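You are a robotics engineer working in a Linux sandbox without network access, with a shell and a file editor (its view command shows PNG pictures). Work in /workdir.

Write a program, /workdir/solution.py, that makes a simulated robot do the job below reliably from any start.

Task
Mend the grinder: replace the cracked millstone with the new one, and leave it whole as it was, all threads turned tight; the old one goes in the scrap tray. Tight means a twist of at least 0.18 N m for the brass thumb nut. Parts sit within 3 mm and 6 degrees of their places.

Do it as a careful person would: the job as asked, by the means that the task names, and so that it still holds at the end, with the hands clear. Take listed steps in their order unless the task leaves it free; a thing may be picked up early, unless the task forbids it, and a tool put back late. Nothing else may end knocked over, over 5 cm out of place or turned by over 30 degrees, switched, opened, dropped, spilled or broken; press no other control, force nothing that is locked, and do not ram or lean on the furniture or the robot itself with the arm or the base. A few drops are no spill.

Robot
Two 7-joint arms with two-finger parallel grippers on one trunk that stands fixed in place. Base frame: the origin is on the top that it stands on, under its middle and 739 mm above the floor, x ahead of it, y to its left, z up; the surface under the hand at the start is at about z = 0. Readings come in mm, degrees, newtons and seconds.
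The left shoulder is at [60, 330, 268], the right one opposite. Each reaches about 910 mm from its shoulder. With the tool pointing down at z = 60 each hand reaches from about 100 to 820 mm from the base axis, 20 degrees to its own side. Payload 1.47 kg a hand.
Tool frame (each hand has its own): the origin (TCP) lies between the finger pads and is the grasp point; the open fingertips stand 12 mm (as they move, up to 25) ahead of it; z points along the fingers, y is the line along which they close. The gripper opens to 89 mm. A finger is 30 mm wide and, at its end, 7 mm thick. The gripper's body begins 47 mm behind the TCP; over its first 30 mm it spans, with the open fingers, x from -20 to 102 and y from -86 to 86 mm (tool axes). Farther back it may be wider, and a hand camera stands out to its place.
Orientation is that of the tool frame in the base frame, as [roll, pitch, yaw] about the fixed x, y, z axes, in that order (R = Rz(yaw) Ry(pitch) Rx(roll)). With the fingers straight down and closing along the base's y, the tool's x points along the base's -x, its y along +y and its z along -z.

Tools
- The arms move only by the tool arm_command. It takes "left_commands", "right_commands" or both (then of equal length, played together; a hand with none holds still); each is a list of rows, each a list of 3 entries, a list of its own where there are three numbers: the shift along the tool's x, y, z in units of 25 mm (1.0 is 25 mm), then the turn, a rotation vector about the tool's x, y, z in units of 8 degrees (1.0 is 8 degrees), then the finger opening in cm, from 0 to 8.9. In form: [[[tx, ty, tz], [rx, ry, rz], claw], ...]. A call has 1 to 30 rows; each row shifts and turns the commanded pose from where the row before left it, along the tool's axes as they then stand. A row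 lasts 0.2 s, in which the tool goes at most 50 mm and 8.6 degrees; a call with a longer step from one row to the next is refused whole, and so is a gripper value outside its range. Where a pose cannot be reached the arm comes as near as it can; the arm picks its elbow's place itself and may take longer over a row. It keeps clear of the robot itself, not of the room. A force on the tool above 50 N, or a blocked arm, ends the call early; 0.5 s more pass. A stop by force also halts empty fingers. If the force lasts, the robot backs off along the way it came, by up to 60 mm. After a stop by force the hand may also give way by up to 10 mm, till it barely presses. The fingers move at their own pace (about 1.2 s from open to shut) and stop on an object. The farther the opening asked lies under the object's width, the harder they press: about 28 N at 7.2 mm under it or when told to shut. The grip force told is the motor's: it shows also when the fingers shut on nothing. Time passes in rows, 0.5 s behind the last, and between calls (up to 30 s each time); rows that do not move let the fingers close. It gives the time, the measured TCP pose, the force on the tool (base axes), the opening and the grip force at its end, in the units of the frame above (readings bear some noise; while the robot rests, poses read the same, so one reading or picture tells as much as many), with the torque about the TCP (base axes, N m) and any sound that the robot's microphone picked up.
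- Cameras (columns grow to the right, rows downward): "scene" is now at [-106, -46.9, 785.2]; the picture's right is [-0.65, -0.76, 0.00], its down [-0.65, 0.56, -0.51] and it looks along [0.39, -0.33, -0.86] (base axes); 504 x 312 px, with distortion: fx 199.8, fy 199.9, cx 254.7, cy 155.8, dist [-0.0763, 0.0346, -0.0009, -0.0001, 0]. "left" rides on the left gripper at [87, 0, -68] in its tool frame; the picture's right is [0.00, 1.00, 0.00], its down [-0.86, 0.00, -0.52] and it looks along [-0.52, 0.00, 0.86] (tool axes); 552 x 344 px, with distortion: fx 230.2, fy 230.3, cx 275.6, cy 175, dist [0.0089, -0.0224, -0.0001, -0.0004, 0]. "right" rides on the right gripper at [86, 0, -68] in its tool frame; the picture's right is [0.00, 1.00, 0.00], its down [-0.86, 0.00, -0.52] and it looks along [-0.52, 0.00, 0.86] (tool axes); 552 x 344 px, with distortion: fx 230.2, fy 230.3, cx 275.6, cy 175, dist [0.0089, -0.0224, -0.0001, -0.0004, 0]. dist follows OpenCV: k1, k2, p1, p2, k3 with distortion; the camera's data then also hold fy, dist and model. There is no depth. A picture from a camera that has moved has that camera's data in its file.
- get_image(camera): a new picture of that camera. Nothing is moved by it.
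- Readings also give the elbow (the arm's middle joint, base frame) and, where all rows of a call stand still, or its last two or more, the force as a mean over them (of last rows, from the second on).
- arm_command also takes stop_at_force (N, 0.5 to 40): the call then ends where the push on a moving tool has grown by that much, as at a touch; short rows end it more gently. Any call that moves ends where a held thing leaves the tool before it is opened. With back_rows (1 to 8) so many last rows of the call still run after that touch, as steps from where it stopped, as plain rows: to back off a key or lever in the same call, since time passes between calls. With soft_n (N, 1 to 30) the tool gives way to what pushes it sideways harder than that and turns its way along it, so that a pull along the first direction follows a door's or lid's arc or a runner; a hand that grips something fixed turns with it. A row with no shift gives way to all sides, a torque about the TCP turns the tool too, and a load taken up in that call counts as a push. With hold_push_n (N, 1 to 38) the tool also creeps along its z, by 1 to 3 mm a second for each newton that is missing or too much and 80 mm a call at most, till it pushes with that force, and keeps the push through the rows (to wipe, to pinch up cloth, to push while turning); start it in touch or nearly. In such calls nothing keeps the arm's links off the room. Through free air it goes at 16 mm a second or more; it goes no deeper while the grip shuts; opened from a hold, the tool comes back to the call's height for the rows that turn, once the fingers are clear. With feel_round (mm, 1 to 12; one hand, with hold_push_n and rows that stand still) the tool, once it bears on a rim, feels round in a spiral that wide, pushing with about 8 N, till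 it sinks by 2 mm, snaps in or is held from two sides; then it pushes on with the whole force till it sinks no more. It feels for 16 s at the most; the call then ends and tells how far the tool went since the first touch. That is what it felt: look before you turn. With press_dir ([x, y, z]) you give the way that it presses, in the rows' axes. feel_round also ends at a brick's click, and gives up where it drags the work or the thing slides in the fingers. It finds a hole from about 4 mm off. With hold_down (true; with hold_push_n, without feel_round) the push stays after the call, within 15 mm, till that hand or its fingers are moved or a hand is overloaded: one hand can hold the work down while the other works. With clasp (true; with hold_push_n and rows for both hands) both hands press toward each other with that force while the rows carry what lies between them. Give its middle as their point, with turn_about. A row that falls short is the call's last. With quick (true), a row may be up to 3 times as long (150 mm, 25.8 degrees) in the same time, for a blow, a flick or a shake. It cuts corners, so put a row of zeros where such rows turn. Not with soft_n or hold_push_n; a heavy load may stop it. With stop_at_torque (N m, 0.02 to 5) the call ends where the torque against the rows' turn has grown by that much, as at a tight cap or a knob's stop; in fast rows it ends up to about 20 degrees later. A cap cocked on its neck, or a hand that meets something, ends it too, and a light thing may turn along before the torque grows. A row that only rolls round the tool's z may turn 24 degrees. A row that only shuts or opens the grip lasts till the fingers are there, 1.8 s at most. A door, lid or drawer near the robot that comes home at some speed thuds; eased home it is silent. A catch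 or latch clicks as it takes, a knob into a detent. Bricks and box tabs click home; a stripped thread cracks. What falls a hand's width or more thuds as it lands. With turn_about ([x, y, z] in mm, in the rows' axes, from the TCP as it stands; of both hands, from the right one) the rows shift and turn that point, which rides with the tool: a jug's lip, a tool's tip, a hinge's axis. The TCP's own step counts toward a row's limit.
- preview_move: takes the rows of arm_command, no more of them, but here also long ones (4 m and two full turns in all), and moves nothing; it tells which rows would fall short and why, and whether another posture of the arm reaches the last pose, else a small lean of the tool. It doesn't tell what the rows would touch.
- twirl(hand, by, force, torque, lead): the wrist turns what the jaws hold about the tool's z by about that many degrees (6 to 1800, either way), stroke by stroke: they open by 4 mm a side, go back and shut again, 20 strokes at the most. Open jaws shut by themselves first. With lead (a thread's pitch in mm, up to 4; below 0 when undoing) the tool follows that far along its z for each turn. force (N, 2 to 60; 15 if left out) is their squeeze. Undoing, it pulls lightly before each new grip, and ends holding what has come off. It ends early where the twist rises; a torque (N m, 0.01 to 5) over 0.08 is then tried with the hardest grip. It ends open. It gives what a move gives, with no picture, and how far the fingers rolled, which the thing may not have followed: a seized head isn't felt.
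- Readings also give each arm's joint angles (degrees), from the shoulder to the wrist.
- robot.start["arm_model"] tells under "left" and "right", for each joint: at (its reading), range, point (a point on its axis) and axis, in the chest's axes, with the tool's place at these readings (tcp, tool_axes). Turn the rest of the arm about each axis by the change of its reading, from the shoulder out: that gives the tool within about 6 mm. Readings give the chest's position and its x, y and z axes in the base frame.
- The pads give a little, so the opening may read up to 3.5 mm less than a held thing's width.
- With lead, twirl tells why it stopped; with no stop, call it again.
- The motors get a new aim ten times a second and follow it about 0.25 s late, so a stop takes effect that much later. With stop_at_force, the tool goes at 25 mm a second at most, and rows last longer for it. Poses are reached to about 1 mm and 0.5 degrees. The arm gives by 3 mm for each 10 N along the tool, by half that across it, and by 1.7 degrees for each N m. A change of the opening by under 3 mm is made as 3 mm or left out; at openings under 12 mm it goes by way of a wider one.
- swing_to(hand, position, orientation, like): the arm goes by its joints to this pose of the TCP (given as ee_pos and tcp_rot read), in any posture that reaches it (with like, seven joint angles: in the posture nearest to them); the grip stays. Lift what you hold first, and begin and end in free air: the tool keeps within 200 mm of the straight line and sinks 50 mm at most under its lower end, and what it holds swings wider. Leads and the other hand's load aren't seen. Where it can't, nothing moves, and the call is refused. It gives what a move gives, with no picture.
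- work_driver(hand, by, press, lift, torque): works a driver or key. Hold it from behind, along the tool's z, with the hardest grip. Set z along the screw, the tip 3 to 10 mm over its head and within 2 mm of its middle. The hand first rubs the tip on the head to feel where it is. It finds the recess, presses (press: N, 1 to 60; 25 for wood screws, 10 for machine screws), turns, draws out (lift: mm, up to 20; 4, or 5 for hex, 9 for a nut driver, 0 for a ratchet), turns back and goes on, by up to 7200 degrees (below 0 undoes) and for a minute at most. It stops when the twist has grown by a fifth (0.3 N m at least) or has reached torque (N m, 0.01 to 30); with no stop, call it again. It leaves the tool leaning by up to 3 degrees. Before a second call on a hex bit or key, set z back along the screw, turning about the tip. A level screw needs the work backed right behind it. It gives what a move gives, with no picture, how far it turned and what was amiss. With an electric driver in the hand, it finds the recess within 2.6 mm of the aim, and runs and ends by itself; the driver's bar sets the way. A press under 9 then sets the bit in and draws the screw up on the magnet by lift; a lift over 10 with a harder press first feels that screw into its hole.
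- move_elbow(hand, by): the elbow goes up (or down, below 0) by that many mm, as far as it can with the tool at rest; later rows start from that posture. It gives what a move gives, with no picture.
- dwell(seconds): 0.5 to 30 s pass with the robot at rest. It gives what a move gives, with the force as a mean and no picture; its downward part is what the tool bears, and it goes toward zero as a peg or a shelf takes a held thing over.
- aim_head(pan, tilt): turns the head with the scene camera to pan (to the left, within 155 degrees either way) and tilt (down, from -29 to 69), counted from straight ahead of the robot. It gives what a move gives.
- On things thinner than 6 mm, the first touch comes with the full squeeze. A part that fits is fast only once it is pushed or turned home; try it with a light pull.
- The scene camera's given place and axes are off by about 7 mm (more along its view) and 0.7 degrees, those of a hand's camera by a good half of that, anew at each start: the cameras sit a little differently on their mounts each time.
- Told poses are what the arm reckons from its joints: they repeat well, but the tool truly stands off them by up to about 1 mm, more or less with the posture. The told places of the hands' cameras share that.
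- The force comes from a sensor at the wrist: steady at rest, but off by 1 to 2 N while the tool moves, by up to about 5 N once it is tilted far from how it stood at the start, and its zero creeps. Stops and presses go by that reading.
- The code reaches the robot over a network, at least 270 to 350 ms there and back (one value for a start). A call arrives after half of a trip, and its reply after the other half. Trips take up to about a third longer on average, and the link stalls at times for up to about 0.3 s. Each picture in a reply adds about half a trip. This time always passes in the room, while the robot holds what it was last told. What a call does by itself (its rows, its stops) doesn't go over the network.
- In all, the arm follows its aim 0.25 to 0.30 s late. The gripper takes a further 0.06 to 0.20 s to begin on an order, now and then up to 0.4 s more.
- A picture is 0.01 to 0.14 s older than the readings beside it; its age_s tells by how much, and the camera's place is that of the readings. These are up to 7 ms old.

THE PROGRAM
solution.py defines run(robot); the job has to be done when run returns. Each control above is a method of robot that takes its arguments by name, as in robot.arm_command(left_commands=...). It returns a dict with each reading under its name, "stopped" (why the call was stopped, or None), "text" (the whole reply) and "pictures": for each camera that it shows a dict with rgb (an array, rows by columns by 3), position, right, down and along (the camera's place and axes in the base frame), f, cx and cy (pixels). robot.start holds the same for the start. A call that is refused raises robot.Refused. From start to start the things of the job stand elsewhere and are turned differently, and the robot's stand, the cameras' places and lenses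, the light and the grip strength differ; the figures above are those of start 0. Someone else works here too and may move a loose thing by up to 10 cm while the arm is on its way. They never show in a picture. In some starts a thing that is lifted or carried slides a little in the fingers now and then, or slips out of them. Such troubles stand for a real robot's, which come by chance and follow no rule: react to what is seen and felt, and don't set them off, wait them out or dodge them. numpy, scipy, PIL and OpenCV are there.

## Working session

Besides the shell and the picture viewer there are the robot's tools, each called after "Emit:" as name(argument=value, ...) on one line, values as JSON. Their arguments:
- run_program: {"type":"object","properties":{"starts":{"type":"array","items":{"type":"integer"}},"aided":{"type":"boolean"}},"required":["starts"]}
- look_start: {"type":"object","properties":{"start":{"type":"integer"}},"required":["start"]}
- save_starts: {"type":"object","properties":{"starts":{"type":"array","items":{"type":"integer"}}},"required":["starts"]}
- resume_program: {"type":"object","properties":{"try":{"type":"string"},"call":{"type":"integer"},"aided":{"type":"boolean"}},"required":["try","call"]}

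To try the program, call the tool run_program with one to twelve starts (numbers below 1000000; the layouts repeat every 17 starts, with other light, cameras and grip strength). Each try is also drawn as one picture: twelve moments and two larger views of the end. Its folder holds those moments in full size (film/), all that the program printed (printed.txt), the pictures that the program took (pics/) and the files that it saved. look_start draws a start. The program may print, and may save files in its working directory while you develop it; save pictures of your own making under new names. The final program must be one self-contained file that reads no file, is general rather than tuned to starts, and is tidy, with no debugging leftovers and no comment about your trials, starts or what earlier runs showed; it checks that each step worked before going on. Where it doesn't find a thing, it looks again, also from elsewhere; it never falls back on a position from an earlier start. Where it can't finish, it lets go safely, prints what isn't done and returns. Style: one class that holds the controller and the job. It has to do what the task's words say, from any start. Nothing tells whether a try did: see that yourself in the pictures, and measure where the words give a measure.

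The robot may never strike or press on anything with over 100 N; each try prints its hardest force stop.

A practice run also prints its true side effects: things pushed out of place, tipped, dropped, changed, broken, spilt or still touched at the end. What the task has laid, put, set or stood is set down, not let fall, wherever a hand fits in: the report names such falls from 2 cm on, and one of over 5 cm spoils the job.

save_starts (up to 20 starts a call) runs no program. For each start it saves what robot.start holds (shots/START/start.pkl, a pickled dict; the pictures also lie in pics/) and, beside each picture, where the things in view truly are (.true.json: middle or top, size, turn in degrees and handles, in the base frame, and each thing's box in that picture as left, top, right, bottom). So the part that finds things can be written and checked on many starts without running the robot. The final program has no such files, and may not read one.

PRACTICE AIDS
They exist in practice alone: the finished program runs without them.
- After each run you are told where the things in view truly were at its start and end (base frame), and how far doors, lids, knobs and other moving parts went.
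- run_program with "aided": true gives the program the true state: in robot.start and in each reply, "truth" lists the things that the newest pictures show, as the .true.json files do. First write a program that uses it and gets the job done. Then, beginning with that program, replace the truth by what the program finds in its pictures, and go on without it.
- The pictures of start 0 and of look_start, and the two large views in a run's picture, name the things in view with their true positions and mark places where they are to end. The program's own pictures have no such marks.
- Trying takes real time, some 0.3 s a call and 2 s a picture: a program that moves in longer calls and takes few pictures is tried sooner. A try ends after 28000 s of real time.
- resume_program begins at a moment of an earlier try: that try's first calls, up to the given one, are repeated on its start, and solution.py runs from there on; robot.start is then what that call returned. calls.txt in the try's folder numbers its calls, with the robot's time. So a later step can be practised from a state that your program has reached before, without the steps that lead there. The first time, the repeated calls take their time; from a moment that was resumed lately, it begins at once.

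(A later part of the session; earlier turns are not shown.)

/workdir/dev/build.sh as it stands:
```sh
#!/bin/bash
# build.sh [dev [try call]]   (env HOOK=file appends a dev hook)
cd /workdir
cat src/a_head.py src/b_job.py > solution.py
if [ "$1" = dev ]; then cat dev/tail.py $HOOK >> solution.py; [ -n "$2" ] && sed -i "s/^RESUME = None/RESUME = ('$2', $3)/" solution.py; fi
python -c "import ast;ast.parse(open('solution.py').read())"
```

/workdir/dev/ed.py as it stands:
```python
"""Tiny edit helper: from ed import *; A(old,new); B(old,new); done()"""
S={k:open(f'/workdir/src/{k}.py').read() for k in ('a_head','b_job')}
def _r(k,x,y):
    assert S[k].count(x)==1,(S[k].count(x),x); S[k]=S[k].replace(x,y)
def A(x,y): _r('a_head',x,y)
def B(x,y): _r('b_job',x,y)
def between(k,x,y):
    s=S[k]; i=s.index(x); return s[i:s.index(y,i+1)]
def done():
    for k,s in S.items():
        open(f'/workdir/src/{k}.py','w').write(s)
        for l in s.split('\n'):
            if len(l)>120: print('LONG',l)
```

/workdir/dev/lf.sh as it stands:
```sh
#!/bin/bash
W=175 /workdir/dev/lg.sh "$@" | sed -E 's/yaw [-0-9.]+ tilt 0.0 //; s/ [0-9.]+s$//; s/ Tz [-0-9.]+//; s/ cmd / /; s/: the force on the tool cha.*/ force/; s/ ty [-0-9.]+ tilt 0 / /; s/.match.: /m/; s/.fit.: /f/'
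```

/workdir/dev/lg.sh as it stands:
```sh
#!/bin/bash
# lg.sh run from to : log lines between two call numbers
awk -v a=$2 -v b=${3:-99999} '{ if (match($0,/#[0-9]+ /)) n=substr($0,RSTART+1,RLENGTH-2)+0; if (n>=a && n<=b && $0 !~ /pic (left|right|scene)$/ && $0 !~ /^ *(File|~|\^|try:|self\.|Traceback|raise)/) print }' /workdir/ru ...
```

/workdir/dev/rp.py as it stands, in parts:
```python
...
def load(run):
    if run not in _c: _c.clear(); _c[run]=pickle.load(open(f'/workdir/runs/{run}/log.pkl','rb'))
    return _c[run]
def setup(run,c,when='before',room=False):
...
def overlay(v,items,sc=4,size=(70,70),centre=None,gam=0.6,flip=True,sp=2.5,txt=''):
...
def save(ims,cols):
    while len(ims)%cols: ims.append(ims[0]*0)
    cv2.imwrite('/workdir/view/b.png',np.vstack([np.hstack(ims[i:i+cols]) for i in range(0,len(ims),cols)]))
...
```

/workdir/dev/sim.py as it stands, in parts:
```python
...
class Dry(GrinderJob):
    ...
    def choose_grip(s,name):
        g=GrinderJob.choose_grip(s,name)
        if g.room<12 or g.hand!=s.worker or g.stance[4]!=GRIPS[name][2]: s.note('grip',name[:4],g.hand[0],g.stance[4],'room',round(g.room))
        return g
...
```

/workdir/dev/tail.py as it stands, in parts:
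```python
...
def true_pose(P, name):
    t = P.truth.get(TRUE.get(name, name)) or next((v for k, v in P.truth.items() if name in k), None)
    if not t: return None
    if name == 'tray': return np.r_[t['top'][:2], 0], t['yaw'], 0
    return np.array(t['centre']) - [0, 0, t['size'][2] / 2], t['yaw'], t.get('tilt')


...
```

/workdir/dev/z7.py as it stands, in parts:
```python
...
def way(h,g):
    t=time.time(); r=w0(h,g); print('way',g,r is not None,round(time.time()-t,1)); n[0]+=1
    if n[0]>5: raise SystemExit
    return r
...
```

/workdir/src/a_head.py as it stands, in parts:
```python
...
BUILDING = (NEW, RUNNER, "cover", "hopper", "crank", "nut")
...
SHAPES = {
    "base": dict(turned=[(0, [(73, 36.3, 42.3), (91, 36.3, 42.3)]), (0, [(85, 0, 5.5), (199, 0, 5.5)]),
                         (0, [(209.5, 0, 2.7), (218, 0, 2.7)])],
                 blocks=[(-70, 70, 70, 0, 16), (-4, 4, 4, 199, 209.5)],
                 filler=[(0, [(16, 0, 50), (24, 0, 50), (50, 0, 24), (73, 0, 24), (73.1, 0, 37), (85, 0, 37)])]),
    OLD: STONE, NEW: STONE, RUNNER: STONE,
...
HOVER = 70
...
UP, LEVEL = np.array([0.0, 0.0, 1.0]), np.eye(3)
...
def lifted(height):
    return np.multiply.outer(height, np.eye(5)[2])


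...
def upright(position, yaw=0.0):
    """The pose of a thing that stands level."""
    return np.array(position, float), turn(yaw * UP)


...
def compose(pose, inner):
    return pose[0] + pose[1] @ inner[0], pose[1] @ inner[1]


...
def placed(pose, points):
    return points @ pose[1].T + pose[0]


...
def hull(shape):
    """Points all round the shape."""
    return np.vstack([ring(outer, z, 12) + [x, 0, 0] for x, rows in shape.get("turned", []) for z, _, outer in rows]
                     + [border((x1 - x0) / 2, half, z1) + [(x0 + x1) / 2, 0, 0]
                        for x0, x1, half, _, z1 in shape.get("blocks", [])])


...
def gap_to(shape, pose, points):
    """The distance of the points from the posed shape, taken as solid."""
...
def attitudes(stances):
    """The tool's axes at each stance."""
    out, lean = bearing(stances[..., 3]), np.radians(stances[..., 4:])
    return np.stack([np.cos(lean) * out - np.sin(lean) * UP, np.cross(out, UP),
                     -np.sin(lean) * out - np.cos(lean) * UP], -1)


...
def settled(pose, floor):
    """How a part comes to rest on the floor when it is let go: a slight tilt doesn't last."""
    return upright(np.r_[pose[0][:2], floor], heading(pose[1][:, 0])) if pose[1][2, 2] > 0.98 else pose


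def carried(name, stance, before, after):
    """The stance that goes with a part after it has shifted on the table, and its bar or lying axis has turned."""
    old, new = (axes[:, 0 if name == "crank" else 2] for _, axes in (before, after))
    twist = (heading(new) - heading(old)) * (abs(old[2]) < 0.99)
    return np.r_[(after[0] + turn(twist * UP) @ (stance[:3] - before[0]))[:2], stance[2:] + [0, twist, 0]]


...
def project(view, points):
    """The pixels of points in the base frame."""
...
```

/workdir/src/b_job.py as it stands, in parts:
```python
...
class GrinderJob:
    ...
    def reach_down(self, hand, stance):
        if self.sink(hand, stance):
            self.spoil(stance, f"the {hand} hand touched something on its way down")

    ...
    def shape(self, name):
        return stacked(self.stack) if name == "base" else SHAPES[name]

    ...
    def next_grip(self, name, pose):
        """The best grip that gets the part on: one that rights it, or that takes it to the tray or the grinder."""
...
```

View /workdir/view/b.png

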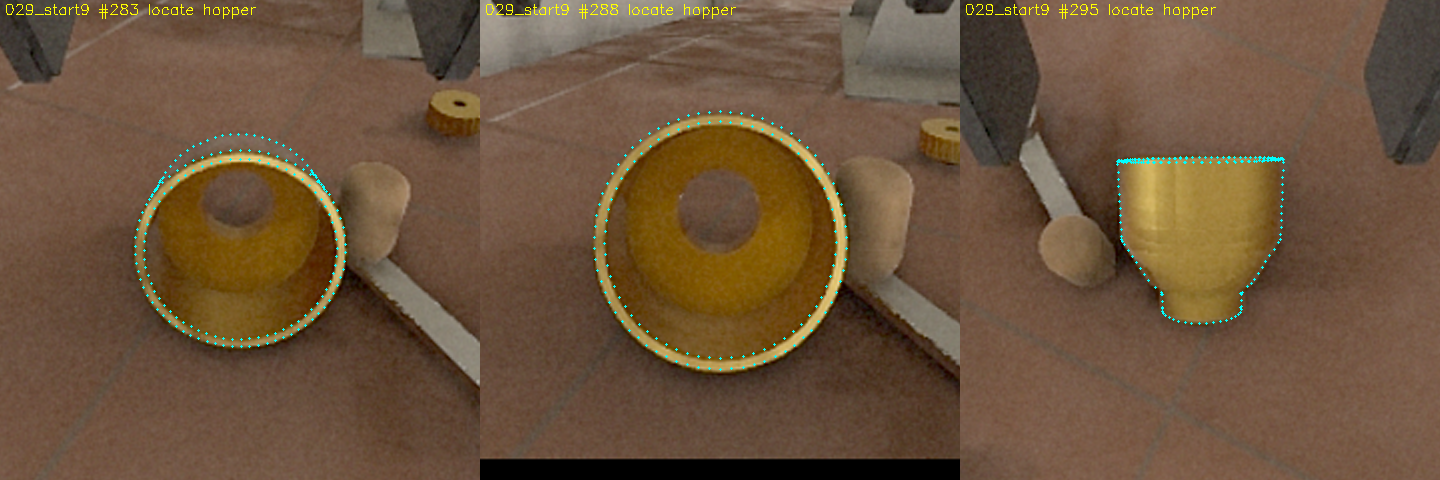

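```bash
cd /workdir && for r in 3 4; do echo == $r; grep -n "DROP\|= find\|= grip\|!!" runs/029_start$r/log.txt | tail -32 | cut -c1-140 | awk '!s[substr($0,index($0,":"))]++' | tail -12; done
```

```text
== 3
488:    = find crank at [280.8 -83.8  11.3] yaw -126.0 tilt 90.0 ERR [-1.6  0.2 -9.7] true yaw -124.0 tilt 91 {'s': 0.99}  2.1s
491:  = grip right [ 261.1 -161.    31.3  -36.    38. ] -7 -110
499:    = find crank at [282.8 -83.8  11.3] yaw -126.0 tilt 90.0 ERR [-0.5  1.4 -9.7] true yaw -124.0 tilt 91 {'s': 0.8}  2.1s
502:  = grip right [ 263.1 -161.    31.3  -36.    38. ] -6 -109
510:    = find crank at [280.8 -87.8  11.3] yaw -126.0 tilt 90.0 ERR [ 2.6 -1.6 -9.7] true yaw -124.0 tilt 91 {'s': 0.85}  2.4s
513:  = grip right [ 261.1 -165.    31.3  -36.    38. ] -7 -110
523:    = find crank at [278.8 -84.   11.3] yaw -123.0 tilt 90.0 ERR [ 0.8 -0.7 -9.7] true yaw -124.0 tilt 91 {'s': 0.82}  2.2s
536:    = find crank at [278.8 -85.   11.3] yaw -123.0 tilt 90.0 ERR [ 0.7  0.6 -9.7] true yaw -124.0 tilt 91 {'s': 0.97}  2.0s
539:  = grip right [ 263.2 -163.1   31.3  -33.    38. ] -6 -109
547:    = find crank at [277.8 -86.   11.3] yaw -123.0 tilt 90.0 ERR [ 1.3  1.9 -9.7] true yaw -124.0 tilt 91 {'s': 0.81}  2.0s
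550:  = grip right [ 262.2 -164.1   31.3  -33.    38. ] -6 -109
558:    = find crank at [278.8 -86.   11.3] yaw -123.0 tilt 90.0 ERR [ 1.3  1.  -9.7] true yaw -124.0 tilt 91 {'s': 0.88}  2.1s
== 4
142:    = find crank NOT FOUND {'s': 0.75}
147:    = find crank NOT FOUND {'s': 0.62}
153:    = find crank NOT FOUND {'s': 0.92}
156:    = find crank NOT FOUND {'s': 0.87}
160:    = find crank NOT FOUND {'s': 0.78}
163:    = find crank NOT FOUND {'s': 0.72}
166:    = find crank NOT FOUND {'s': 0.9}
170:    = find crank NOT FOUND {'s': 0.74}
176:    = find crank NOT FOUND {'s': 0.84}
192:    = find crank NOT FOUND {'s': 0.86}
198:    = find crank NOT FOUND {'s': 0.79}
199:    !! seek RuntimeError('the crank is nowhere to be seen') 
```

```bash
cd /workdir && export OMP_NUM_THREADS=1 OPENBLAS_NUM_THREADS=1 && cat > dev/z8.py <<'E'
exec(open('/workdir/dev/rp.py').read().split("if __name__")[0])
ims=[]
for run,ks in (('029_start3',(-1,-2)),('029_start4',(3,4,5,6))):
    C=[c for c in load(run)['ctx'] if c['fn']=='find']
    for k in ks:
        c=C[k]; j,v,r=setup(run,c); t=true_pose(SimpleNamespace(truth=C[-1]['truth']),'crank')
        print(run,c['call'],c['what'],t, j.places.get('crank',[0])[0])
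        ims.append(overlay(v,[(SHAPES['crank'],c.get('result',upright([0,0,900])))],2.5,(96,96),centre=project(v,t[0]+20*UP),txt=f"{run} {c['call']}"))
save(ims,3)
E
python dev/z8.py
```

```text
029_start3 301 crank (array([ 276., -127.,    1.]), -124.0, 91) [277.8 -86.   11.3]
029_start3 298 crank (array([ 276., -127.,    1.]), -124.0, 91) [278.8 -85.   11.3]
029_start4 104 crank (array([484., -71.,  22.]), -137.0, 91) [ 202.  -124.     1.3]
029_start4 107 crank (array([484., -71.,  22.]), -137.0, 91) [ 202.  -124.     1.3]
029_start4 111 crank (array([484., -71.,  22.]), -137.0, 91) [ 202.  -124.     1.3]
029_start4 113 crank (array([484., -71.,  22.]), -137.0, 91) [ 202.  -124.     1.3]
```

View /workdir/view/b.png

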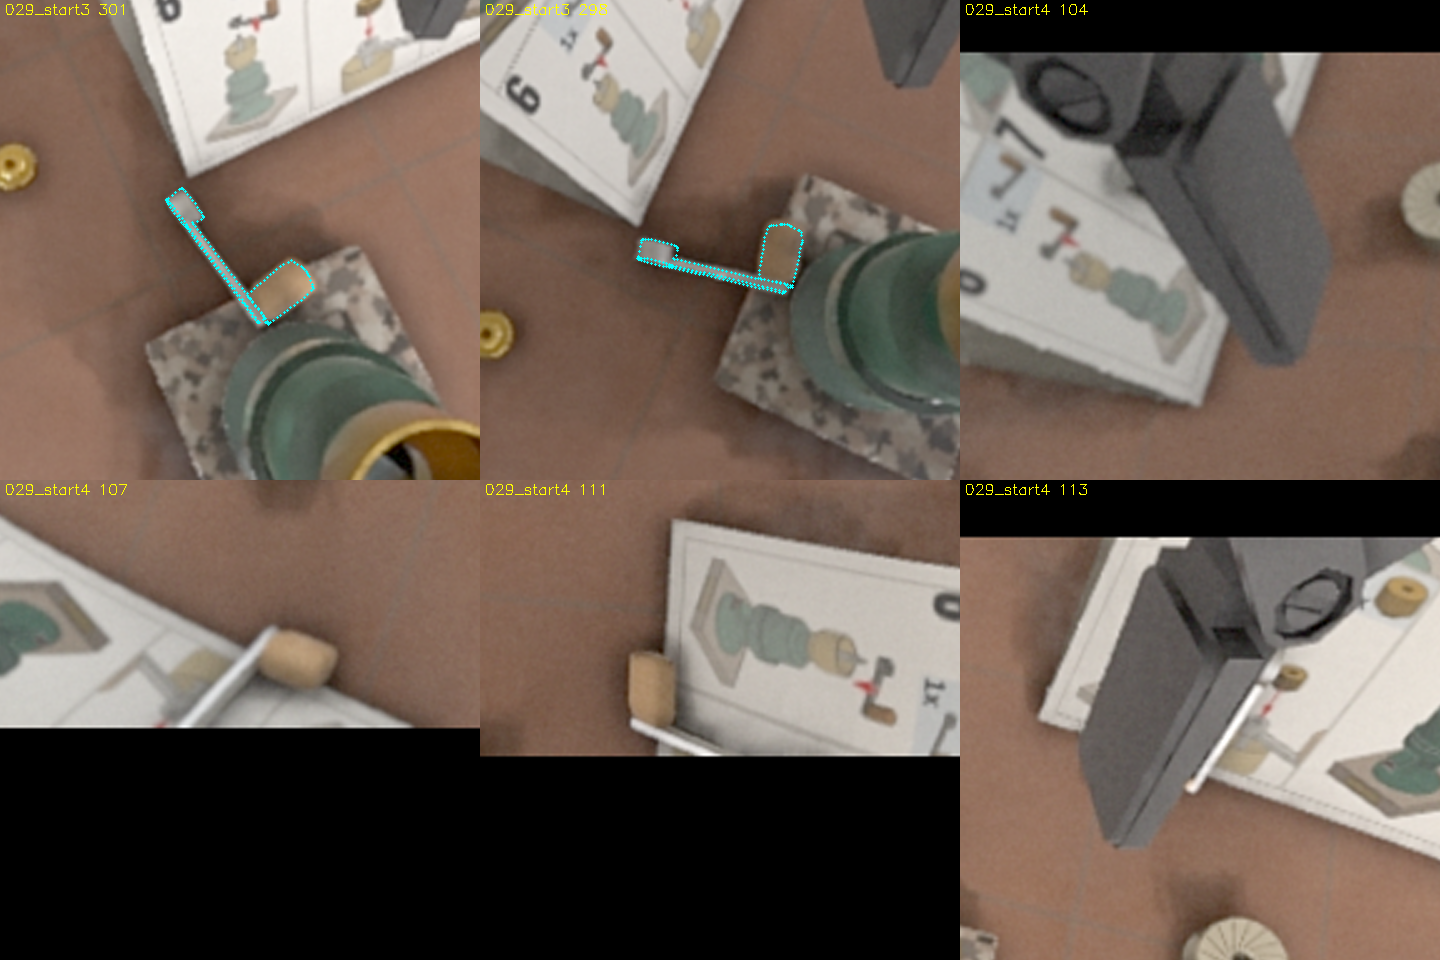

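```bash
cd /workdir && export OMP_NUM_THREADS=1 OPENBLAS_NUM_THREADS=1 && mkdir -p bak/v2d && cp src/* bak/v2d/ && PYTHONPATH=dev python - <<'E'
from ed import *
A('''    """Which points lie in the picture, and not behind the fingers or what they hold."""
    pixels, rays = project(view, points), points - view.eye[0]
    keep = (pixels > 5).all(1) & (pixels < np.array(view.rgb.shape[1::-1]) - 6).all(1)
''','''    """Which points lie in the picture, and not behind the gripper's body, its fingers or what they hold."""
    pixels, rays = project(view, points), points - view.eye[0]
    keep = (pixels > 5).all(1) & (pixels < np.array(view.rgb.shape[1::-1]) - [6, 30 if view.tool else 6]).all(1)
''')
A("from itertools import product","from itertools import chain, islice, product")
B('''            cost += np.maximum(15 - room[:, -1], 0)
            cost[(room.min(1) < np.minimum(room[:, [0, -1]].min(1) - 1, 4)) | (room[:, -1] < -8)] = np.inf
''','''            tightest, given = room.min(1), room[:, [0, -1]].min(1)
            cost += np.maximum(15 - room[:, -1], 0) + 10 * np.maximum(np.minimum(given - 1, 4) - tightest, 0)
            cost[(tightest < np.minimum(given - 8, 4)) | (room[:, -1] < -8)] = np.inf
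''')
B('''    def choose_spot(self):
        """A free place for the held part, from which it can be taken for its next step, and the hand's yaw there."""
''','''    def free_spots(self):
        """Free places for the held part, the best first, each with the stance in which it is set down there."""
''')
B(between('b_job','''                stance = stances[k, total[k].argmin()]
''','''    # ------------------------------------------------------------------ taking and setting down'''),
'''                yield spots[batch[k]], stances[k, total[k].argmin()]

    def choose_spot(self):
        """A place and the hand's yaw there, if possible one from which the held part can be taken for its next step."""
        name, pose = self.held.name, self.held.pose
        handy = ((spot, stance) for spot, stance in islice(self.free_spots(), 200)
                 if self.next_grip(name, settled(compose((stance[:3], attitudes(stance)), pose), 0)).room > 12)
        for spot, stance in chain(islice(handy, 5), islice(self.free_spots(), 0, 200, 40)):
            if self.way(self.held.hand, stance + lifted(HOVER)) is not None:
                return spot, stance[3]
        raise RuntimeError(f"there is no free place for the {name}")

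''')
B('''    def gaps(self, hand, points, skip=()):''','''    def neighbours(self, name, reach):
        """The other parts that lie on the table within reach of the named one."""
        points = placed(self.places[name], hull(SHAPES[name]))
        return [other for other in BUILDING if other != name and other in self.places
                and gap_to(SHAPES[other], self.places[other], points).min() < reach]

    def gaps(self, hand, points, skip=()):''')
B('''        """Take a part from the table, looking again on the way, since it may have been moved."""
        planned, grip = self.places[name], self.choose_grip(name)
''','''        """Take a part from the table, or first one that crowds it. Looks again on the way: it may have been moved."""
        if self.choose_grip(name).room < 6:
            name = max([name, *self.neighbours(name, 25)], key=lambda part: self.choose_grip(part).merit)
        planned, grip = self.places[name], self.choose_grip(name)
''')
B('''        self.reach_down(hand, carried(name, grip.stance, planned, pose))
''','''        try:
            self.reach_down(hand, carried(name, grip.stance, planned, pose))
        except LookupError:
            for doubts in (self.strayed, self.unsure):
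                doubts.update(self.neighbours(name, 150))
            raise
''')
done()
E
grep -n "view.tool\b" src/*.py | head -20; python dev/z7.py | tail -3; awk 'length>120' src/*.py; (time python dev/sim.py) 2>&1 | tail -22
```

```text
src/a_head.py:493:    keep = (pixels > 5).all(1) & (pixels < np.array(view.rgb.shape[1::-1]) - [6, 30 if view.tool else 6]).all(1)
src/a_head.py:499:        x, y, z = np.moveaxis(placed(invert(view.tool), along), -1, 0)
src/b_job.py:307:            view.tool, view.opening = compose(view.eye, invert(HAND_CAMERA)), self.opening(camera)
src/b_job.py:308:            self.offsets[camera].append(view.tool[0] - self.state[f"{camera}_ee_pos"])
src/b_job.py:311:            view.eye = compose(view.tool, self.mounts[camera][0])
src/b_job.py:313:                view.load = SHAPES[self.held.name], compose(view.tool, self.held.pose)
src/b_job.py:318:        shape, pose, frame = finger_shape(view.opening), view.tool, view.tool[1]
src/b_job.py:461:            self.held.pose = compose(invert(view.tool), pose)
ng [280. -50.   0.] 0.0 40.0 0.0
way [ 263.4 -124.5   98.8    0.1  -56. ] True 6.2
(array([280., -50.,   0.]), np.float64(0.08936992052392867))
0 OK right 0|set crac r 38 tray rows 1279 6s
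1 OK left 30|set crac l 38 tray rows 1246 5s
2 OK right 0|set crac r 38 tray rows 1273 6s
3 OK right 0|set crac r 38 tray rows 1392 8s
4 OK right 0|set crac r 38 tray rows 1288 5s
5 OK right 0|set crac r 38 tray|grip new  r 28.0 room -3|grip new  r 28.0 room -3|grip new  r 28.0 room -3|drag new  r [ 146.1 -243.9   46.9  342.    38. ] rows 1280 9s
6 OK right 0|set crac r 38 tray rows 1188 6s
7 OK right 0|set crac r 38 tray rows 1286 5s
8 OK left 0|set crac l 38 tray rows 1295 6s
9 OK right 0|set crac r 38 tray|grip new  r 19.0 room 17|grip new  r 19.0 room 17|set new  r 19  rows 1356 9s
10 OK right 0|set crac r 38 tray rows 1238 5s
11 OK left 30|set crac l 38 tray rows 1252 5s
12 OK left 30|set crac l 38 tray rows 1334 5s
13 OK left 30|set crac l 38 tray rows 1270 5s
14 OK right 0|set crac r 38 tray rows 1366 12s
15 OK right 0|set crac r 38 tray rows 1258 8s
16 OK left 30|set crac l 38 tray rows 1352 5s

real	1m57.360s
user	1m53.498s
sys	0m3.935s
```

```bash
cd /workdir && dev/build.sh dev && tail -3 solution.py | cut -c1-80 && df -h /workdir | tail -1 && du -sh runs
```

```text
HOOK = None
TRACED = 'drag find calibrate seek back_off abandon_load inspect choose_station 
/dev/vda        252G  4.5G   77G   6% /
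3.1G	runs
```

Emit:
run_program(starts=[100,101,102,103,104,105,106,107,108,109,110,111], aided=true)

```text
start 100: the program ran to its end; ended at 67 s after 30 calls; force stops 0; side effects: none; picture: runs/030_start100/film.png
truly, at the start (base frame, mm): new millstone middle [214.0, -239.0, 9.0], turned 153.0 degrees; grey runner stone middle [166.0, -88.0, 112.0], turned -45.0 degrees; stone cover middle [166.0, -88.0, 116.0], turned -45.0 degrees; grinder hopper middle [166.0, -88.0, 163.0], turned -45.0 degrees; grinder crank middle [193.0, -115.0, 219.0], turned -45.0 degrees; brass thumb nut middle [166.0, -88.0, 219.0], turned -45.0 degrees; scrap top [392.0, -384.0, 4.0], turned -27.0 degrees; grinder base middle [166.0, -88.0, 109.0], turned -45.0 degrees
truly, at the end (base frame, mm): new millstone middle [214.0, -239.0, 9.0], turned 153.0 degrees; stone cover middle [166.0, -88.0, 116.0], turned -45.0 degrees; grinder hopper middle [166.0, -88.0, 163.0], turned -45.0 degrees; grinder crank middle [193.0, -115.0, 219.0], turned -45.0 degrees; brass thumb nut middle [166.0, -88.0, 219.0], turned -45.0 degrees; scrap top [392.0, -384.0, 4.0], turned -27.0 degrees
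Stopped, as the right hand didn't get where it should: there is no free way. Not done: the new millstone isn't on the grinder; the cracked millstone isn't in the tray.
calls 31 time 66.9 cpu 28 tight False #5 right hand didn't get where it should: there is no free way|#6 right hand didn't get where it should: there is no free way|#7 right hand didn't get where it should: there is no free way|#8 right hand didn't get where it should: there is no free way|#9 right

start 101: the program ran to its end; ended at 853 s after 332 calls; force stops 0; side effects: none; picture: runs/030_start101/film.png
truly, at the start (base frame, mm): new millstone middle [202.0, 16.0, 9.0], turned -159.0 degrees; grey runner stone middle [155.0, 170.0, 112.0], turned -90.0 degrees; stone cover middle [155.0, 170.0, 116.0], turned -90.0 degrees; grinder hopper middle [155.0, 170.0, 163.0], turned -90.0 degrees; grinder crank middle [155.0, 132.0, 219.0], turned -90.0 degrees; brass thumb nut middle [155.0, 170.0, 219.0], turned -90.0 degrees; scrap top [80.0, -170.0, 4.0], turned -85.0 degrees; grinder leaflet middle [500.0, -70.0, 133.0], turned -98.0 degrees; grinder base middle [155.0, 170.0, 109.0], turned -90.0 degrees
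truly, at the end (base frame, mm): grey runner stone middle [156.0, 170.0, 112.0], turned -90.0 degrees; stone cover middle [155.0, 170.0, 116.0], turned -49.0 degrees; grinder hopper middle [155.0, 171.0, 163.0], turned -55.0 degrees; grinder crank middle [155.0, 133.0, 219.0], turned -91.0 degrees; brass thumb nut middle [155.0, 170.0, 219.0], turned 28.0 degrees; cracked millstone middle [78.0, -171.0, 13.0], turned -21.0 degrees; scrap top [80.0, -170.0, 4.0], turned -85.0 degrees
calls 333 time 852.8 cpu 36 tight True #196 cover?

start 102: the program ran to its end; ended at 907 s after 357 calls; force stops 0; side effects: none; picture: runs/030_start102/film.png
truly, at the start (base frame, mm): new millstone middle [309.0, -299.0, 9.0], turned 163.0 degrees; grey runner stone middle [201.0, -194.0, 112.0], turned -45.0 degrees; stone cover middle [201.0, -194.0, 116.0], turned -45.0 degrees; grinder hopper middle [201.0, -194.0, 163.0], turned -45.0 degrees; grinder crank middle [228.0, -221.0, 219.0], turned -45.0 degrees; brass thumb nut middle [201.0, -194.0, 219.0], turned -45.0 degrees; scrap top [393.0, -468.0, 4.0], turned 135.0 degrees; grinder base middle [201.0, -194.0, 109.0], turned -45.0 degrees; scrap tray middle [393.0, -468.0, 11.0], turned 135.0 degrees
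truly, at the end (base frame, mm): new millstone middle [202.0, -193.0, 94.0], turned -143.0 degrees; stone cover middle [202.0, -194.0, 116.0], turned -41.0 degrees; grinder hopper middle [203.0, -194.0, 163.0], turned -43.0 degrees; grinder crank middle [228.0, -221.0, 219.0], turned -45.0 degrees; brass thumb nut middle [201.0, -194.0, 219.0], turned -172.0 degrees; cracked millstone middle [391.0, -466.0, 13.0], turned -105.0 degrees; scrap top [393.0, -468.0, 4.0], turned 135.0 degrees
calls 358 time 906.7 cpu 36 tight True #245 nut slipped out of fingers

start 103: the program ran to its end; ended at 905 s after 358 calls; force stops 1, the hardest at 50 N; side effects: none; picture: runs/030_start103/film.png
truly, at the start (base frame, mm): new millstone middle [279.0, -9.0, 9.0], turned -13.0 degrees; grey runner stone middle [205.0, 120.0, 112.0], turned -90.0 degrees; stone cover middle [205.0, 120.0, 116.0], turned -90.0 degrees; grinder hopper middle [205.0, 120.0, 163.0], turned -90.0 degrees; grinder crank middle [205.0, 82.0, 219.0], turned -90.0 degrees; brass thumb nut middle [205.0, 120.0, 219.0], turned -90.0 degrees; scrap top [186.0, -175.0, 4.0], turned -106.0 degrees; grinder base middle [205.0, 120.0, 109.0], turned -90.0 degrees; grinder leaflet middle [545.0, -140.0, 133.0], turned -102.0 degrees
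truly, at the end (base frame, mm): grey runner stone middle [204.0, 118.0, 112.0], turned -49.0 degrees; stone cover middle [206.0, 117.0, 116.0], turned -45.0 degrees; grinder hopper middle [205.0, 117.0, 163.0], turned -74.0 degrees; grinder crank middle [205.0, 81.0, 219.0], turned -90.0 degrees; brass thumb nut middle [205.0, 118.0, 219.0], turned -130.0 degrees; cracked millstone middle [182.0, -175.0, 13.0], turned -108.0 degrees; scrap top [186.0, -175.0, 4.0], turned -106.0 degrees
calls 359 time 905.3 cpu 32 tight True #263 nut's thread didn't take|#270 nut's thread didn't take|#277 nut's thread didn't take

start 104: the program ran to its end; ended at 880 s after 338 calls; force stops 0; side effects: none; picture: runs/030_start104/film.png
truly, at the start (base frame, mm): new millstone middle [276.0, -345.0, 9.0], turned -131.0 degrees; stone cover middle [166.0, -159.0, 116.0], turned -45.0 degrees; grinder hopper middle [166.0, -159.0, 163.0], turned -45.0 degrees; grinder crank middle [193.0, -186.0, 219.0], turned -45.0 degrees; brass thumb nut middle [166.0, -159.0, 219.0], turned -45.0 degrees; scrap top [357.0, -482.0, 4.0], turned -43.0 degrees; grinder leaflet middle [591.0, -289.0, 133.0], turned -41.0 degrees; scrap tray middle [357.0, -482.0, 11.0], turned -43.0 degrees
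truly, at the end (base frame, mm): new millstone middle [165.0, -156.0, 94.0], turned -74.0 degrees; stone cover middle [165.0, -157.0, 116.0], turned -42.0 degrees; grinder hopper middle [164.0, -156.0, 163.0], turned -49.0 degrees; grinder crank middle [192.0, -184.0, 219.0], turned -46.0 degrees; brass thumb nut middle [166.0, -157.0, 219.0], turned 63.0 degrees; cracked millstone middle [358.0, -482.0, 13.0], turned -133.0 degrees; scrap top [357.0, -482.0, 4.0], turned -43.0 degrees
calls 339 time 879.5 cpu 32 tight True #255 nut's thread didn't take

start 105: the program ran to its end; ended at 827 s after 329 calls; force stops 0; side effects: none; picture: runs/030_start105/film.png
truly, at the start (base frame, mm): new millstone middle [375.0, -282.0, 9.0], turned -149.0 degrees; grey runner stone middle [201.0, -194.0, 112.0], turned -45.0 degrees; stone cover middle [201.0, -194.0, 116.0], turned -45.0 degrees; grinder hopper middle [201.0, -194.0, 163.0], turned -45.0 degrees; grinder crank middle [228.0, -221.0, 219.0], turned -45.0 degrees; brass thumb nut middle [201.0, -194.0, 219.0], turned -45.0 degrees; scrap top [254.0, -442.0, 4.0], turned 174.0 degrees; scrap tray middle [254.0, -442.0, 11.0], turned 174.0 degrees
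truly, at the end (base frame, mm): new millstone middle [201.0, -196.0, 94.0], turned -35.0 degrees; stone cover middle [201.0, -195.0, 116.0], turned -35.0 degrees; grinder hopper middle [201.0, -195.0, 163.0], turned -50.0 degrees; grinder crank middle [228.0, -221.0, 219.0], turned -46.0 degrees; brass thumb nut middle [201.0, -195.0, 219.0], turned -128.0 degrees; cracked millstone middle [254.0, -441.0, 13.0], turned -119.0 degrees; scrap top [254.0, -442.0, 4.0], turned 174.0 degrees
calls 330 time 826.9 cpu 38 tight True #137 cover didn't meet table where it should

start 106: the program ran to its end; ended at 347 s after 143 calls; force stops 0; side effects: none; picture: runs/030_start106/film.png
truly, at the start (base frame, mm): new millstone middle [424.0, -214.0, 9.0], turned 140.0 degrees; grey runner stone middle [201.0, -124.0, 112.0], turned -45.0 degrees; stone cover middle [201.0, -124.0, 116.0], turned -45.0 degrees; grinder hopper middle [201.0, -124.0, 163.0], turned -45.0 degrees; grinder crank middle [228.0, -150.0, 219.0], turned -45.0 degrees; brass thumb nut middle [201.0, -124.0, 219.0], turned -45.0 degrees; scrap top [302.0, -368.0, 4.0], turned -38.0 degrees; grinder base middle [201.0, -124.0, 109.0], turned -45.0 degrees; grinder leaflet middle [623.0, -106.0, 133.0], turned -51.0 degrees; scrap tray middle [302.0, -368.0, 11.0], turned -38.0 degrees
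truly, at the end (base frame, mm): new millstone middle [424.0, -214.0, 9.0], turned 140.0 degrees; stone cover middle [202.0, -124.0, 116.0], turned -45.0 degrees; grinder hopper middle [370.0, 129.0, 28.0], turned 0.0 degrees; grinder crank middle [199.0, 62.0, 20.0], turned -77.0 degrees; brass thumb nut middle [281.0, 39.0, 8.0], turned -9.0 degrees; scrap top [302.0, -368.0, 4.0], turned -38.0 degrees; grinder base middle [202.0, -124.0, 109.0], turned -45.0 degrees; grinder leaflet middle [623.0, -106.0, 133.0], turned -51.0 degrees
Stopped, as the right hand didn't get where it should: there is no free way. Not done: the new millstone isn't on the grinder; the hopper isn't on the grinder; the crank isn't on the grinder; the nut isn't on the grinder; the cracked millstone isn't in the tray.
calls 144 time 346.4 cpu 44 tight False #119 right hand didn't get where it should: there is no free way|#120 right hand didn't get where it should: there is no free way|#121 right hand didn't get where it should: there is no free way|#122 right hand didn't get where it should: there is no free way|

start 107: the program ran to its end; ended at 384 s after 159 calls; force stops 0; side effects: none; picture: runs/030_start107/film.png
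truly, at the start (base frame, mm): new millstone middle [128.0, -238.0, 9.0], turned -30.0 degrees; grey runner stone middle [201.0, -124.0, 112.0], turned -45.0 degrees; stone cover middle [201.0, -124.0, 116.0], turned -45.0 degrees; grinder hopper middle [201.0, -124.0, 163.0], turned -45.0 degrees; grinder crank middle [228.0, -150.0, 219.0], turned -45.0 degrees; brass thumb nut middle [201.0, -124.0, 219.0], turned -45.0 degrees; scrap top [407.0, -432.0, 4.0], turned -53.0 degrees; scrap tray middle [407.0, -432.0, 11.0], turned -53.0 degrees
truly, at the end (base frame, mm): new millstone middle [128.0, -238.0, 9.0], turned -30.0 degrees; grey runner stone middle [201.0, -124.0, 112.0], turned -45.0 degrees; stone cover middle [340.0, 161.0, 31.0], turned 19.0 degrees; grinder hopper middle [191.0, 100.0, 28.0], turned -28.0 degrees; grinder crank middle [419.0, -172.0, 20.0], turned -61.0 degrees; brass thumb nut middle [280.0, 40.0, 8.0], turned -8.0 degrees; cracked millstone middle [201.0, -124.0, 94.0], turned -45.0 degrees; scrap top [407.0, -432.0, 4.0], turned -53.0 degrees
Stopped, as the right hand didn't get where it should: there is no free way. Not done: the new millstone isn't on the grinder; the cover isn't on the grinder; the hopper isn't on the grinder; the crank isn't on the grinder; the nut isn't on the grinder; the cracked millstone isn't in the tray.
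calls 160 time 384.4 cpu 49 tight False #133 right hand didn't get where it should: there is no free way|#134 right hand didn't get where it should: there is no free way|#135 right hand didn't get where it should: there is no free way|#136 right hand didn't get where it should: there is no free way|

start 108: the program ran to its end; ended at 817 s after 326 calls; force stops 0; side effects: none; picture: runs/030_start108/film.png
truly, at the start (base frame, mm): new millstone middle [275.0, -281.0, 9.0], turned -27.0 degrees; grey runner stone middle [255.0, -130.0, 112.0], turned -90.0 degrees; stone cover middle [255.0, -130.0, 116.0], turned -90.0 degrees; grinder hopper middle [255.0, -130.0, 163.0], turned -90.0 degrees; grinder crank middle [255.0, -168.0, 219.0], turned -90.0 degrees; brass thumb nut middle [255.0, -130.0, 219.0], turned -90.0 degrees; scrap top [257.0, -450.0, 4.0], turned -89.0 degrees; grinder leaflet middle [525.0, -423.0, 133.0], turned -87.0 degrees; grinder base middle [255.0, -130.0, 109.0], turned -90.0 degrees; scrap tray middle [257.0, -450.0, 11.0], turned -89.0 degrees
truly, at the end (base frame, mm): new millstone middle [256.0, -129.0, 94.0], turned -12.0 degrees; stone cover middle [256.0, -129.0, 116.0], turned -91.0 degrees; grinder hopper middle [256.0, -129.0, 163.0], turned -142.0 degrees; grinder crank middle [256.0, -167.0, 219.0], turned -90.0 degrees; brass thumb nut middle [255.0, -130.0, 219.0], turned 11.0 degrees; cracked millstone middle [255.0, -449.0, 13.0], turned 175.0 degrees; scrap top [257.0, -450.0, 4.0], turned -89.0 degrees
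calls 327 time 816.4 cpu 33 tight True #179 runner stone?

start 109: the program ran to its end; ended at 828 s after 325 calls; force stops 0; side effects: none; picture: runs/030_start109/film.png
truly, at the start (base frame, mm): new millstone middle [195.0, -338.0, 9.0], turned -61.0 degrees; grey runner stone middle [166.0, -159.0, 112.0], turned -45.0 degrees; stone cover middle [166.0, -159.0, 116.0], turned -45.0 degrees; grinder hopper middle [166.0, -159.0, 163.0], turned -45.0 degrees; grinder crank middle [193.0, -186.0, 219.0], turned -45.0 degrees; brass thumb nut middle [166.0, -159.0, 219.0], turned -45.0 degrees; scrap top [326.0, -490.0, 4.0], turned -29.0 degrees; grinder leaflet middle [507.0, -252.0, 133.0], turned -40.0 degrees
truly, at the end (base frame, mm): new millstone middle [167.0, -159.0, 94.0], turned -14.0 degrees; stone cover middle [167.0, -158.0, 116.0], turned -40.0 degrees; grinder hopper middle [168.0, -158.0, 163.0], turned -44.0 degrees; grinder crank middle [193.0, -185.0, 219.0], turned -45.0 degrees; brass thumb nut middle [167.0, -159.0, 219.0], turned 48.0 degrees; cracked millstone middle [325.0, -489.0, 13.0], turned -134.0 degrees; scrap top [326.0, -490.0, 4.0], turned -29.0 degrees
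calls 326 time 827.7 cpu 34 tight True

start 110: the program ran to its end; ended at 815 s after 318 calls; force stops 0; side effects: none; picture: runs/030_start110/film.png
truly, at the start (base frame, mm): new millstone middle [424.0, 77.0, 9.0], turned 84.0 degrees; grey runner stone middle [265.0, 131.0, 112.0], turned 45.0 degrees; stone cover middle [265.0, 131.0, 116.0], turned 45.0 degrees; grinder hopper middle [265.0, 131.0, 163.0], turned 45.0 degrees; grinder crank middle [292.0, 157.0, 219.0], turned 45.0 degrees; brass thumb nut middle [265.0, 131.0, 219.0], turned 45.0 degrees; scrap top [528.0, 283.0, 4.0], turned 66.0 degrees; grinder base middle [265.0, 131.0, 109.0], turned 45.0 degrees; grinder leaflet middle [350.0, 543.0, 133.0], turned 60.0 degrees
truly, at the end (base frame, mm): grey runner stone middle [266.0, 132.0, 112.0], turned 40.0 degrees; stone cover middle [266.0, 132.0, 116.0], turned 51.0 degrees; grinder hopper middle [266.0, 132.0, 163.0], turned 44.0 degrees; grinder crank middle [292.0, 158.0, 219.0], turned 45.0 degrees; brass thumb nut middle [265.0, 131.0, 219.0], turned 146.0 degrees; cracked millstone middle [529.0, 283.0, 13.0], turned 39.0 degrees; scrap top [528.0, 283.0, 4.0], turned 66.0 degrees
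calls 319 time 814.5 cpu 32 tight True

start 111: the program ran to its end; ended at 671 s after 255 calls; force stops 0; side effects: none; picture: runs/030_start111/film.png
truly, at the start (base frame, mm): new millstone middle [300.0, -195.0, 9.0], turned 137.0 degrees; grey runner stone middle [201.0, -124.0, 112.0], turned -45.0 degrees; stone cover middle [201.0, -124.0, 116.0], turned -45.0 degrees; grinder hopper middle [201.0, -124.0, 163.0], turned -45.0 degrees; grinder crank middle [228.0, -150.0, 219.0], turned -45.0 degrees; brass thumb nut middle [201.0, -124.0, 219.0], turned -45.0 degrees; scrap top [363.0, -355.0, 4.0], turned -147.0 degrees; grinder base middle [201.0, -124.0, 109.0], turned -45.0 degrees; grinder leaflet middle [576.0, -202.0, 133.0], turned -32.0 degrees
truly, at the end (base frame, mm): new millstone middle [203.0, -123.0, 94.0], turned 165.0 degrees; stone cover middle [202.0, -123.0, 116.0], turned -50.0 degrees; grinder hopper middle [370.0, -520.0, 48.0], turned -151.0 degrees; grinder crank middle [199.0, 63.0, 20.0], turned -76.0 degrees; brass thumb nut middle [281.0, 41.0, 8.0], turned 172.0 degrees; scrap top [356.0, -370.0, 4.0], turned -140.0 degrees
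Stopped, as the right hand didn't get where it should: there is no free way. Not done: the hopper isn't on the grinder; the crank isn't on the grinder; the nut isn't on the grinder.
calls 256 time 671.0 cpu 110 tight False #234 right hand didn't get where it should: there is no free way|#235 right hand didn't get where it should: there is no free way|#236 right hand didn't get where it should: there is no free way|#237 right hand didn't get where it should: there is no free way|
```

```bash
cd /workdir; head -16 runs/030_start100/log.txt | cut -c1-170; dev/lf.sh 030_start106 112 120 | cut -c1-170|head -20;  dev/lf.sh 030_start107 128 134 | cut -c1-170 | head -14; dev/lf.sh 030_start111 222 235 | cut -c1-170 | head -30
```

```text
#1 5s cmd l n=22 [223.2  78.3 599.8] [-56.9 -30.9   0.2] F [-0.3 -0.2  0. ] Tz 0.02 op 88.9 
#2 8s cmd r n=30 [ 337.4 -370.1  520.3] [-121.7  -10.3   -0.1] F [-0.7 -0.2 -1. ] Tz 0.01 op 88.9 
#3 pic left
= mount left [ 89.3  -1.3 -72.5] 0.97 {'s': 0.89, 'f': 0.97}
#4 pic right
= mount right [ 87.2  -3.4 -67.2] 0.97 {'s': 0.98, 'f': 0.97}
#5 pic scene
= find base at [165. -90.   0.] yaw -45.0 tilt 0.0 ERR [2.2 0.2 0. ] true yaw -45.0 tilt 0 {'s': 0.73}  6.3s
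= find tray at [ 391. -388.    0.] yaw 153.0 tilt 0.0 ERR [3.9 1.2 0. ] true yaw -27.0 tilt 0 {'s': 0.88}  3.0s
= find new millstone at [ 212. -242.    0.] yaw 0.0 tilt 0.0 ERR [ 3.6 -0.1  0. ] true yaw 153.0 tilt 0 {'s': 1.0}  0.1s
> inspect 
  > choose_station 
  = station right 66
  !! inspect LookupError("the right hand didn't get where it should: there is no free way") 
> back_off 
  #6 22s cmd r n=1 [ 337.2 -370.   520.3] [-121.8  -10.3   -0.2] F [-0.5 -0.2 -0.6] Tz 0.01 op 88.9 
 #112 278s r n=22 [369.2 130.1 128.3] [101.2 37.9 -0.1] F [0.1 -0.2 -1.1] op 56.7 
 #113 280s move_elbow r by=200 [369.2 130.3 128.4] [101.2 37.8 -0.1] F [0.4 -0.2 -1. ] op 56.7 
 right hand out of reach, approached as far as the arm can: row 1
 = locate_load hopper at [368.7 131.6 68.9] yaw 101.3 tilt 0.8 ERR [1.2 -0. -0.1] {'s': 0.81, 'f': 0.64} off [37.5 -0.1 45.7] lean 39.1
 #115 283s r n=2 saf=8 [370. 129.4 89.3] [100.9 39. -0.1] F [0.3 -0.5 -0.8] op 56.7 
 #116 287s r n=29 saf=2 [370.3 130. 59.3] [101. 39. -0.1] F [0.3 -0.6 0.3] op 56.7 STOP row 15  force
 #117 289s r n=1 [370.3 130. 59.3] [101. 39. -0.1] F [0.4 -0.3 0.2] op 72.0 
 #118 293s r n=15 saf=12 [369.8 130.2 128.7] [101. 39. -0.1] F [0.1 -0.5 -0.1] op 72.0 
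 = locate hopper at [370.1 129.5 0. ] ERR [0.5 -0.2 0. ] {'s': 0.9, 'f': 0.84}
> take_off cover
 > approach 
 !! approach LookupError("the right hand didn't get where it should: there is no free way") 
> back_off 
 #120 296s r n=1 [370. 130.1 128.9] [100.9 39.1 -0. ] F [0.3 -0.2 -0.1] op 88.8 
> take_off cover
 > approach 
 !! approach LookupError("the right hand didn't get where it should: there is no free way") 
> back_off 
 = locate_load cover at [340.5 158.2 69.7] yaw 119.8 tilt 0.8 ERR [-0.2 0.7 -0.3] {'s': 0.8, 'f': 0.66} off [29.8 -0.8 39.4] lean 38.2
 #129 310s r n=2 saf=8 [339.8 161.3 80. ] [120.5 38.3 0.1] F [0.5 -0.1 -2.3] op 69.5 
 #130 314s r n=29 saf=2 [339.9 161.1 49.8] [120.3 37.9 -0.2] F [0.5 0.2 -2.2] op 69.5 STOP row 16  force
 #131 316s r n=1 [340. 160.9 49.8] [120.2 37.9 -0.2] F [0.5 -0.1 0.3] op 85.3 
 #132 320s r n=15 saf=12 [340.4 161.5 120.4] [120.3 37.9 -0.2] F [0.5 0. 0.4] op 85.3 
 = locate cover at [339.9 160.6 0. ] ERR [-0.3 0.3 0. ] {'s': 0.74, 'f': 0.67}
> take_off runner stone
 > approach 
 !! approach LookupError("the right hand didn't get where it should: there is no free way") 
> back_off 
 #134 323s r n=1 [340.4 161.4 120. ] [120.2 37.9 -0.2] F [0.4 0.1 0.2] op 85.3 
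> take_off runner stone
 > approach 
 !! approach LookupError("the right hand didn't get where it should: there is no free way") 
 #222 549s r n=15 saf=12 [280.5 159.6 120.5] [100.2 37.9 -0.2] F [-1.6 0.1 -4. ] op 70.5 
> put_on cover
 #223 556s r n=21 [199.5 -123.2 282. ] [55.6 38.1 0. ] F [-1.8 -0.7 -4.7] op 70.5 
 #224 558s move_elbow r by=200 [200.3 -124. 281.9] [55.3 37.7 -0.1] F [-1.7 -0.4 -3.8] op 70.5 
 = locate_load cover at [200.3 -123.7 232. ] ERR [-0.1 0.7 0. ] {'s': 0.82, 'f': 0.72} off [30.7 0.4 39.2] lean 37.9
 = locate_base base at [201.1 -123.6 0. ] ERR [0.4 0.1 0. ] {'s': 0.66, 'f': 0.74}
 #226 564s r n=22 saf=4.0 [201.7 -122.1 179.8] [55.9 38.2 0.1] F [-1.8 -0.5 -3.6] op 70.5 
 = locate_load cover at [201.6 -122.3 129.7] ERR [-0.2 0.2 -0.3] {'s': 0.8, 'f': 0.74} off [30.7 0.4 39.2] lean 37.8
 = locate_base base at [201.6 -123.3 -0.4] ERR [0.9 -0.1 -0.4] {'s': 0.76, 'f': 0.73}
 > feel_in cover
 #228 569s r n=27 saf=2 [201.8 -123.6 139.8] [55.9 37.7 -0.1] F [-1.8 -0.7 -3.5] op 70.5 STOP row 17  force
 #229 570s r n=1 saf=12 [201.7 -122.5 144.4] [55.9 37.6 0.4] F [-1.9 -0.5 -3.9] op 70.5 
 #230 574s r n=20 saf=2 [201.8 -123.1 135.2] [55.4 37.7 -0.1] F [-1.9 -0.5 -3.9] op 70.5 STOP row 15  force
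 #231 575s r n=1 [201.7 -123.2 135.2] [55.4 37.7 -0.1] F [-2.2 -0.6 -1. ] op 84.7 
 #232 578s r n=10 saf=12 [202.3 -123. 180.5] [55.4 37.7 -0.1] F [-2. -0.8 -1.4] op 88.7 
 = locate_base base at [201.3 -123.8 -0.4] ERR [0.3 -0.2 -0.4] {'s': 0.76, 'f': 0.74}
 = locate_top cover at [201.7 -122.6 84.6] ERR [0.2 0.5 -0.4] {'s': 0.82, 'f': 0.81}
 #234 584s r n=21 saf=12 [200.9 -123.6 282.6] [55.4 37.6 -0.2] F [-1.9 -0.5 -1.2] op 88.7 
> pick hopper 
 > choose_grip hopper 
 = grip right [400.3 99.5 58.9 100. 38. ] 40 21
 > choose_grip hopper 
 = grip right [400.3 99.5 58.9 100. 38. ] 40 21
 !! pick LookupError("the right hand didn't get where it should: there is no free way") 
> back_off 
 #235 586s r n=1 [201. -123.8 282.3] [55.4 37.7 -0.1] F [-1.8 -1. -1.4] op 88.7 
> pick hopper 
 > choose_grip hopper 
 = grip right [400.3 99.5 58.9 120. 38. ] 40 21
 > choose_grip hopper 
```

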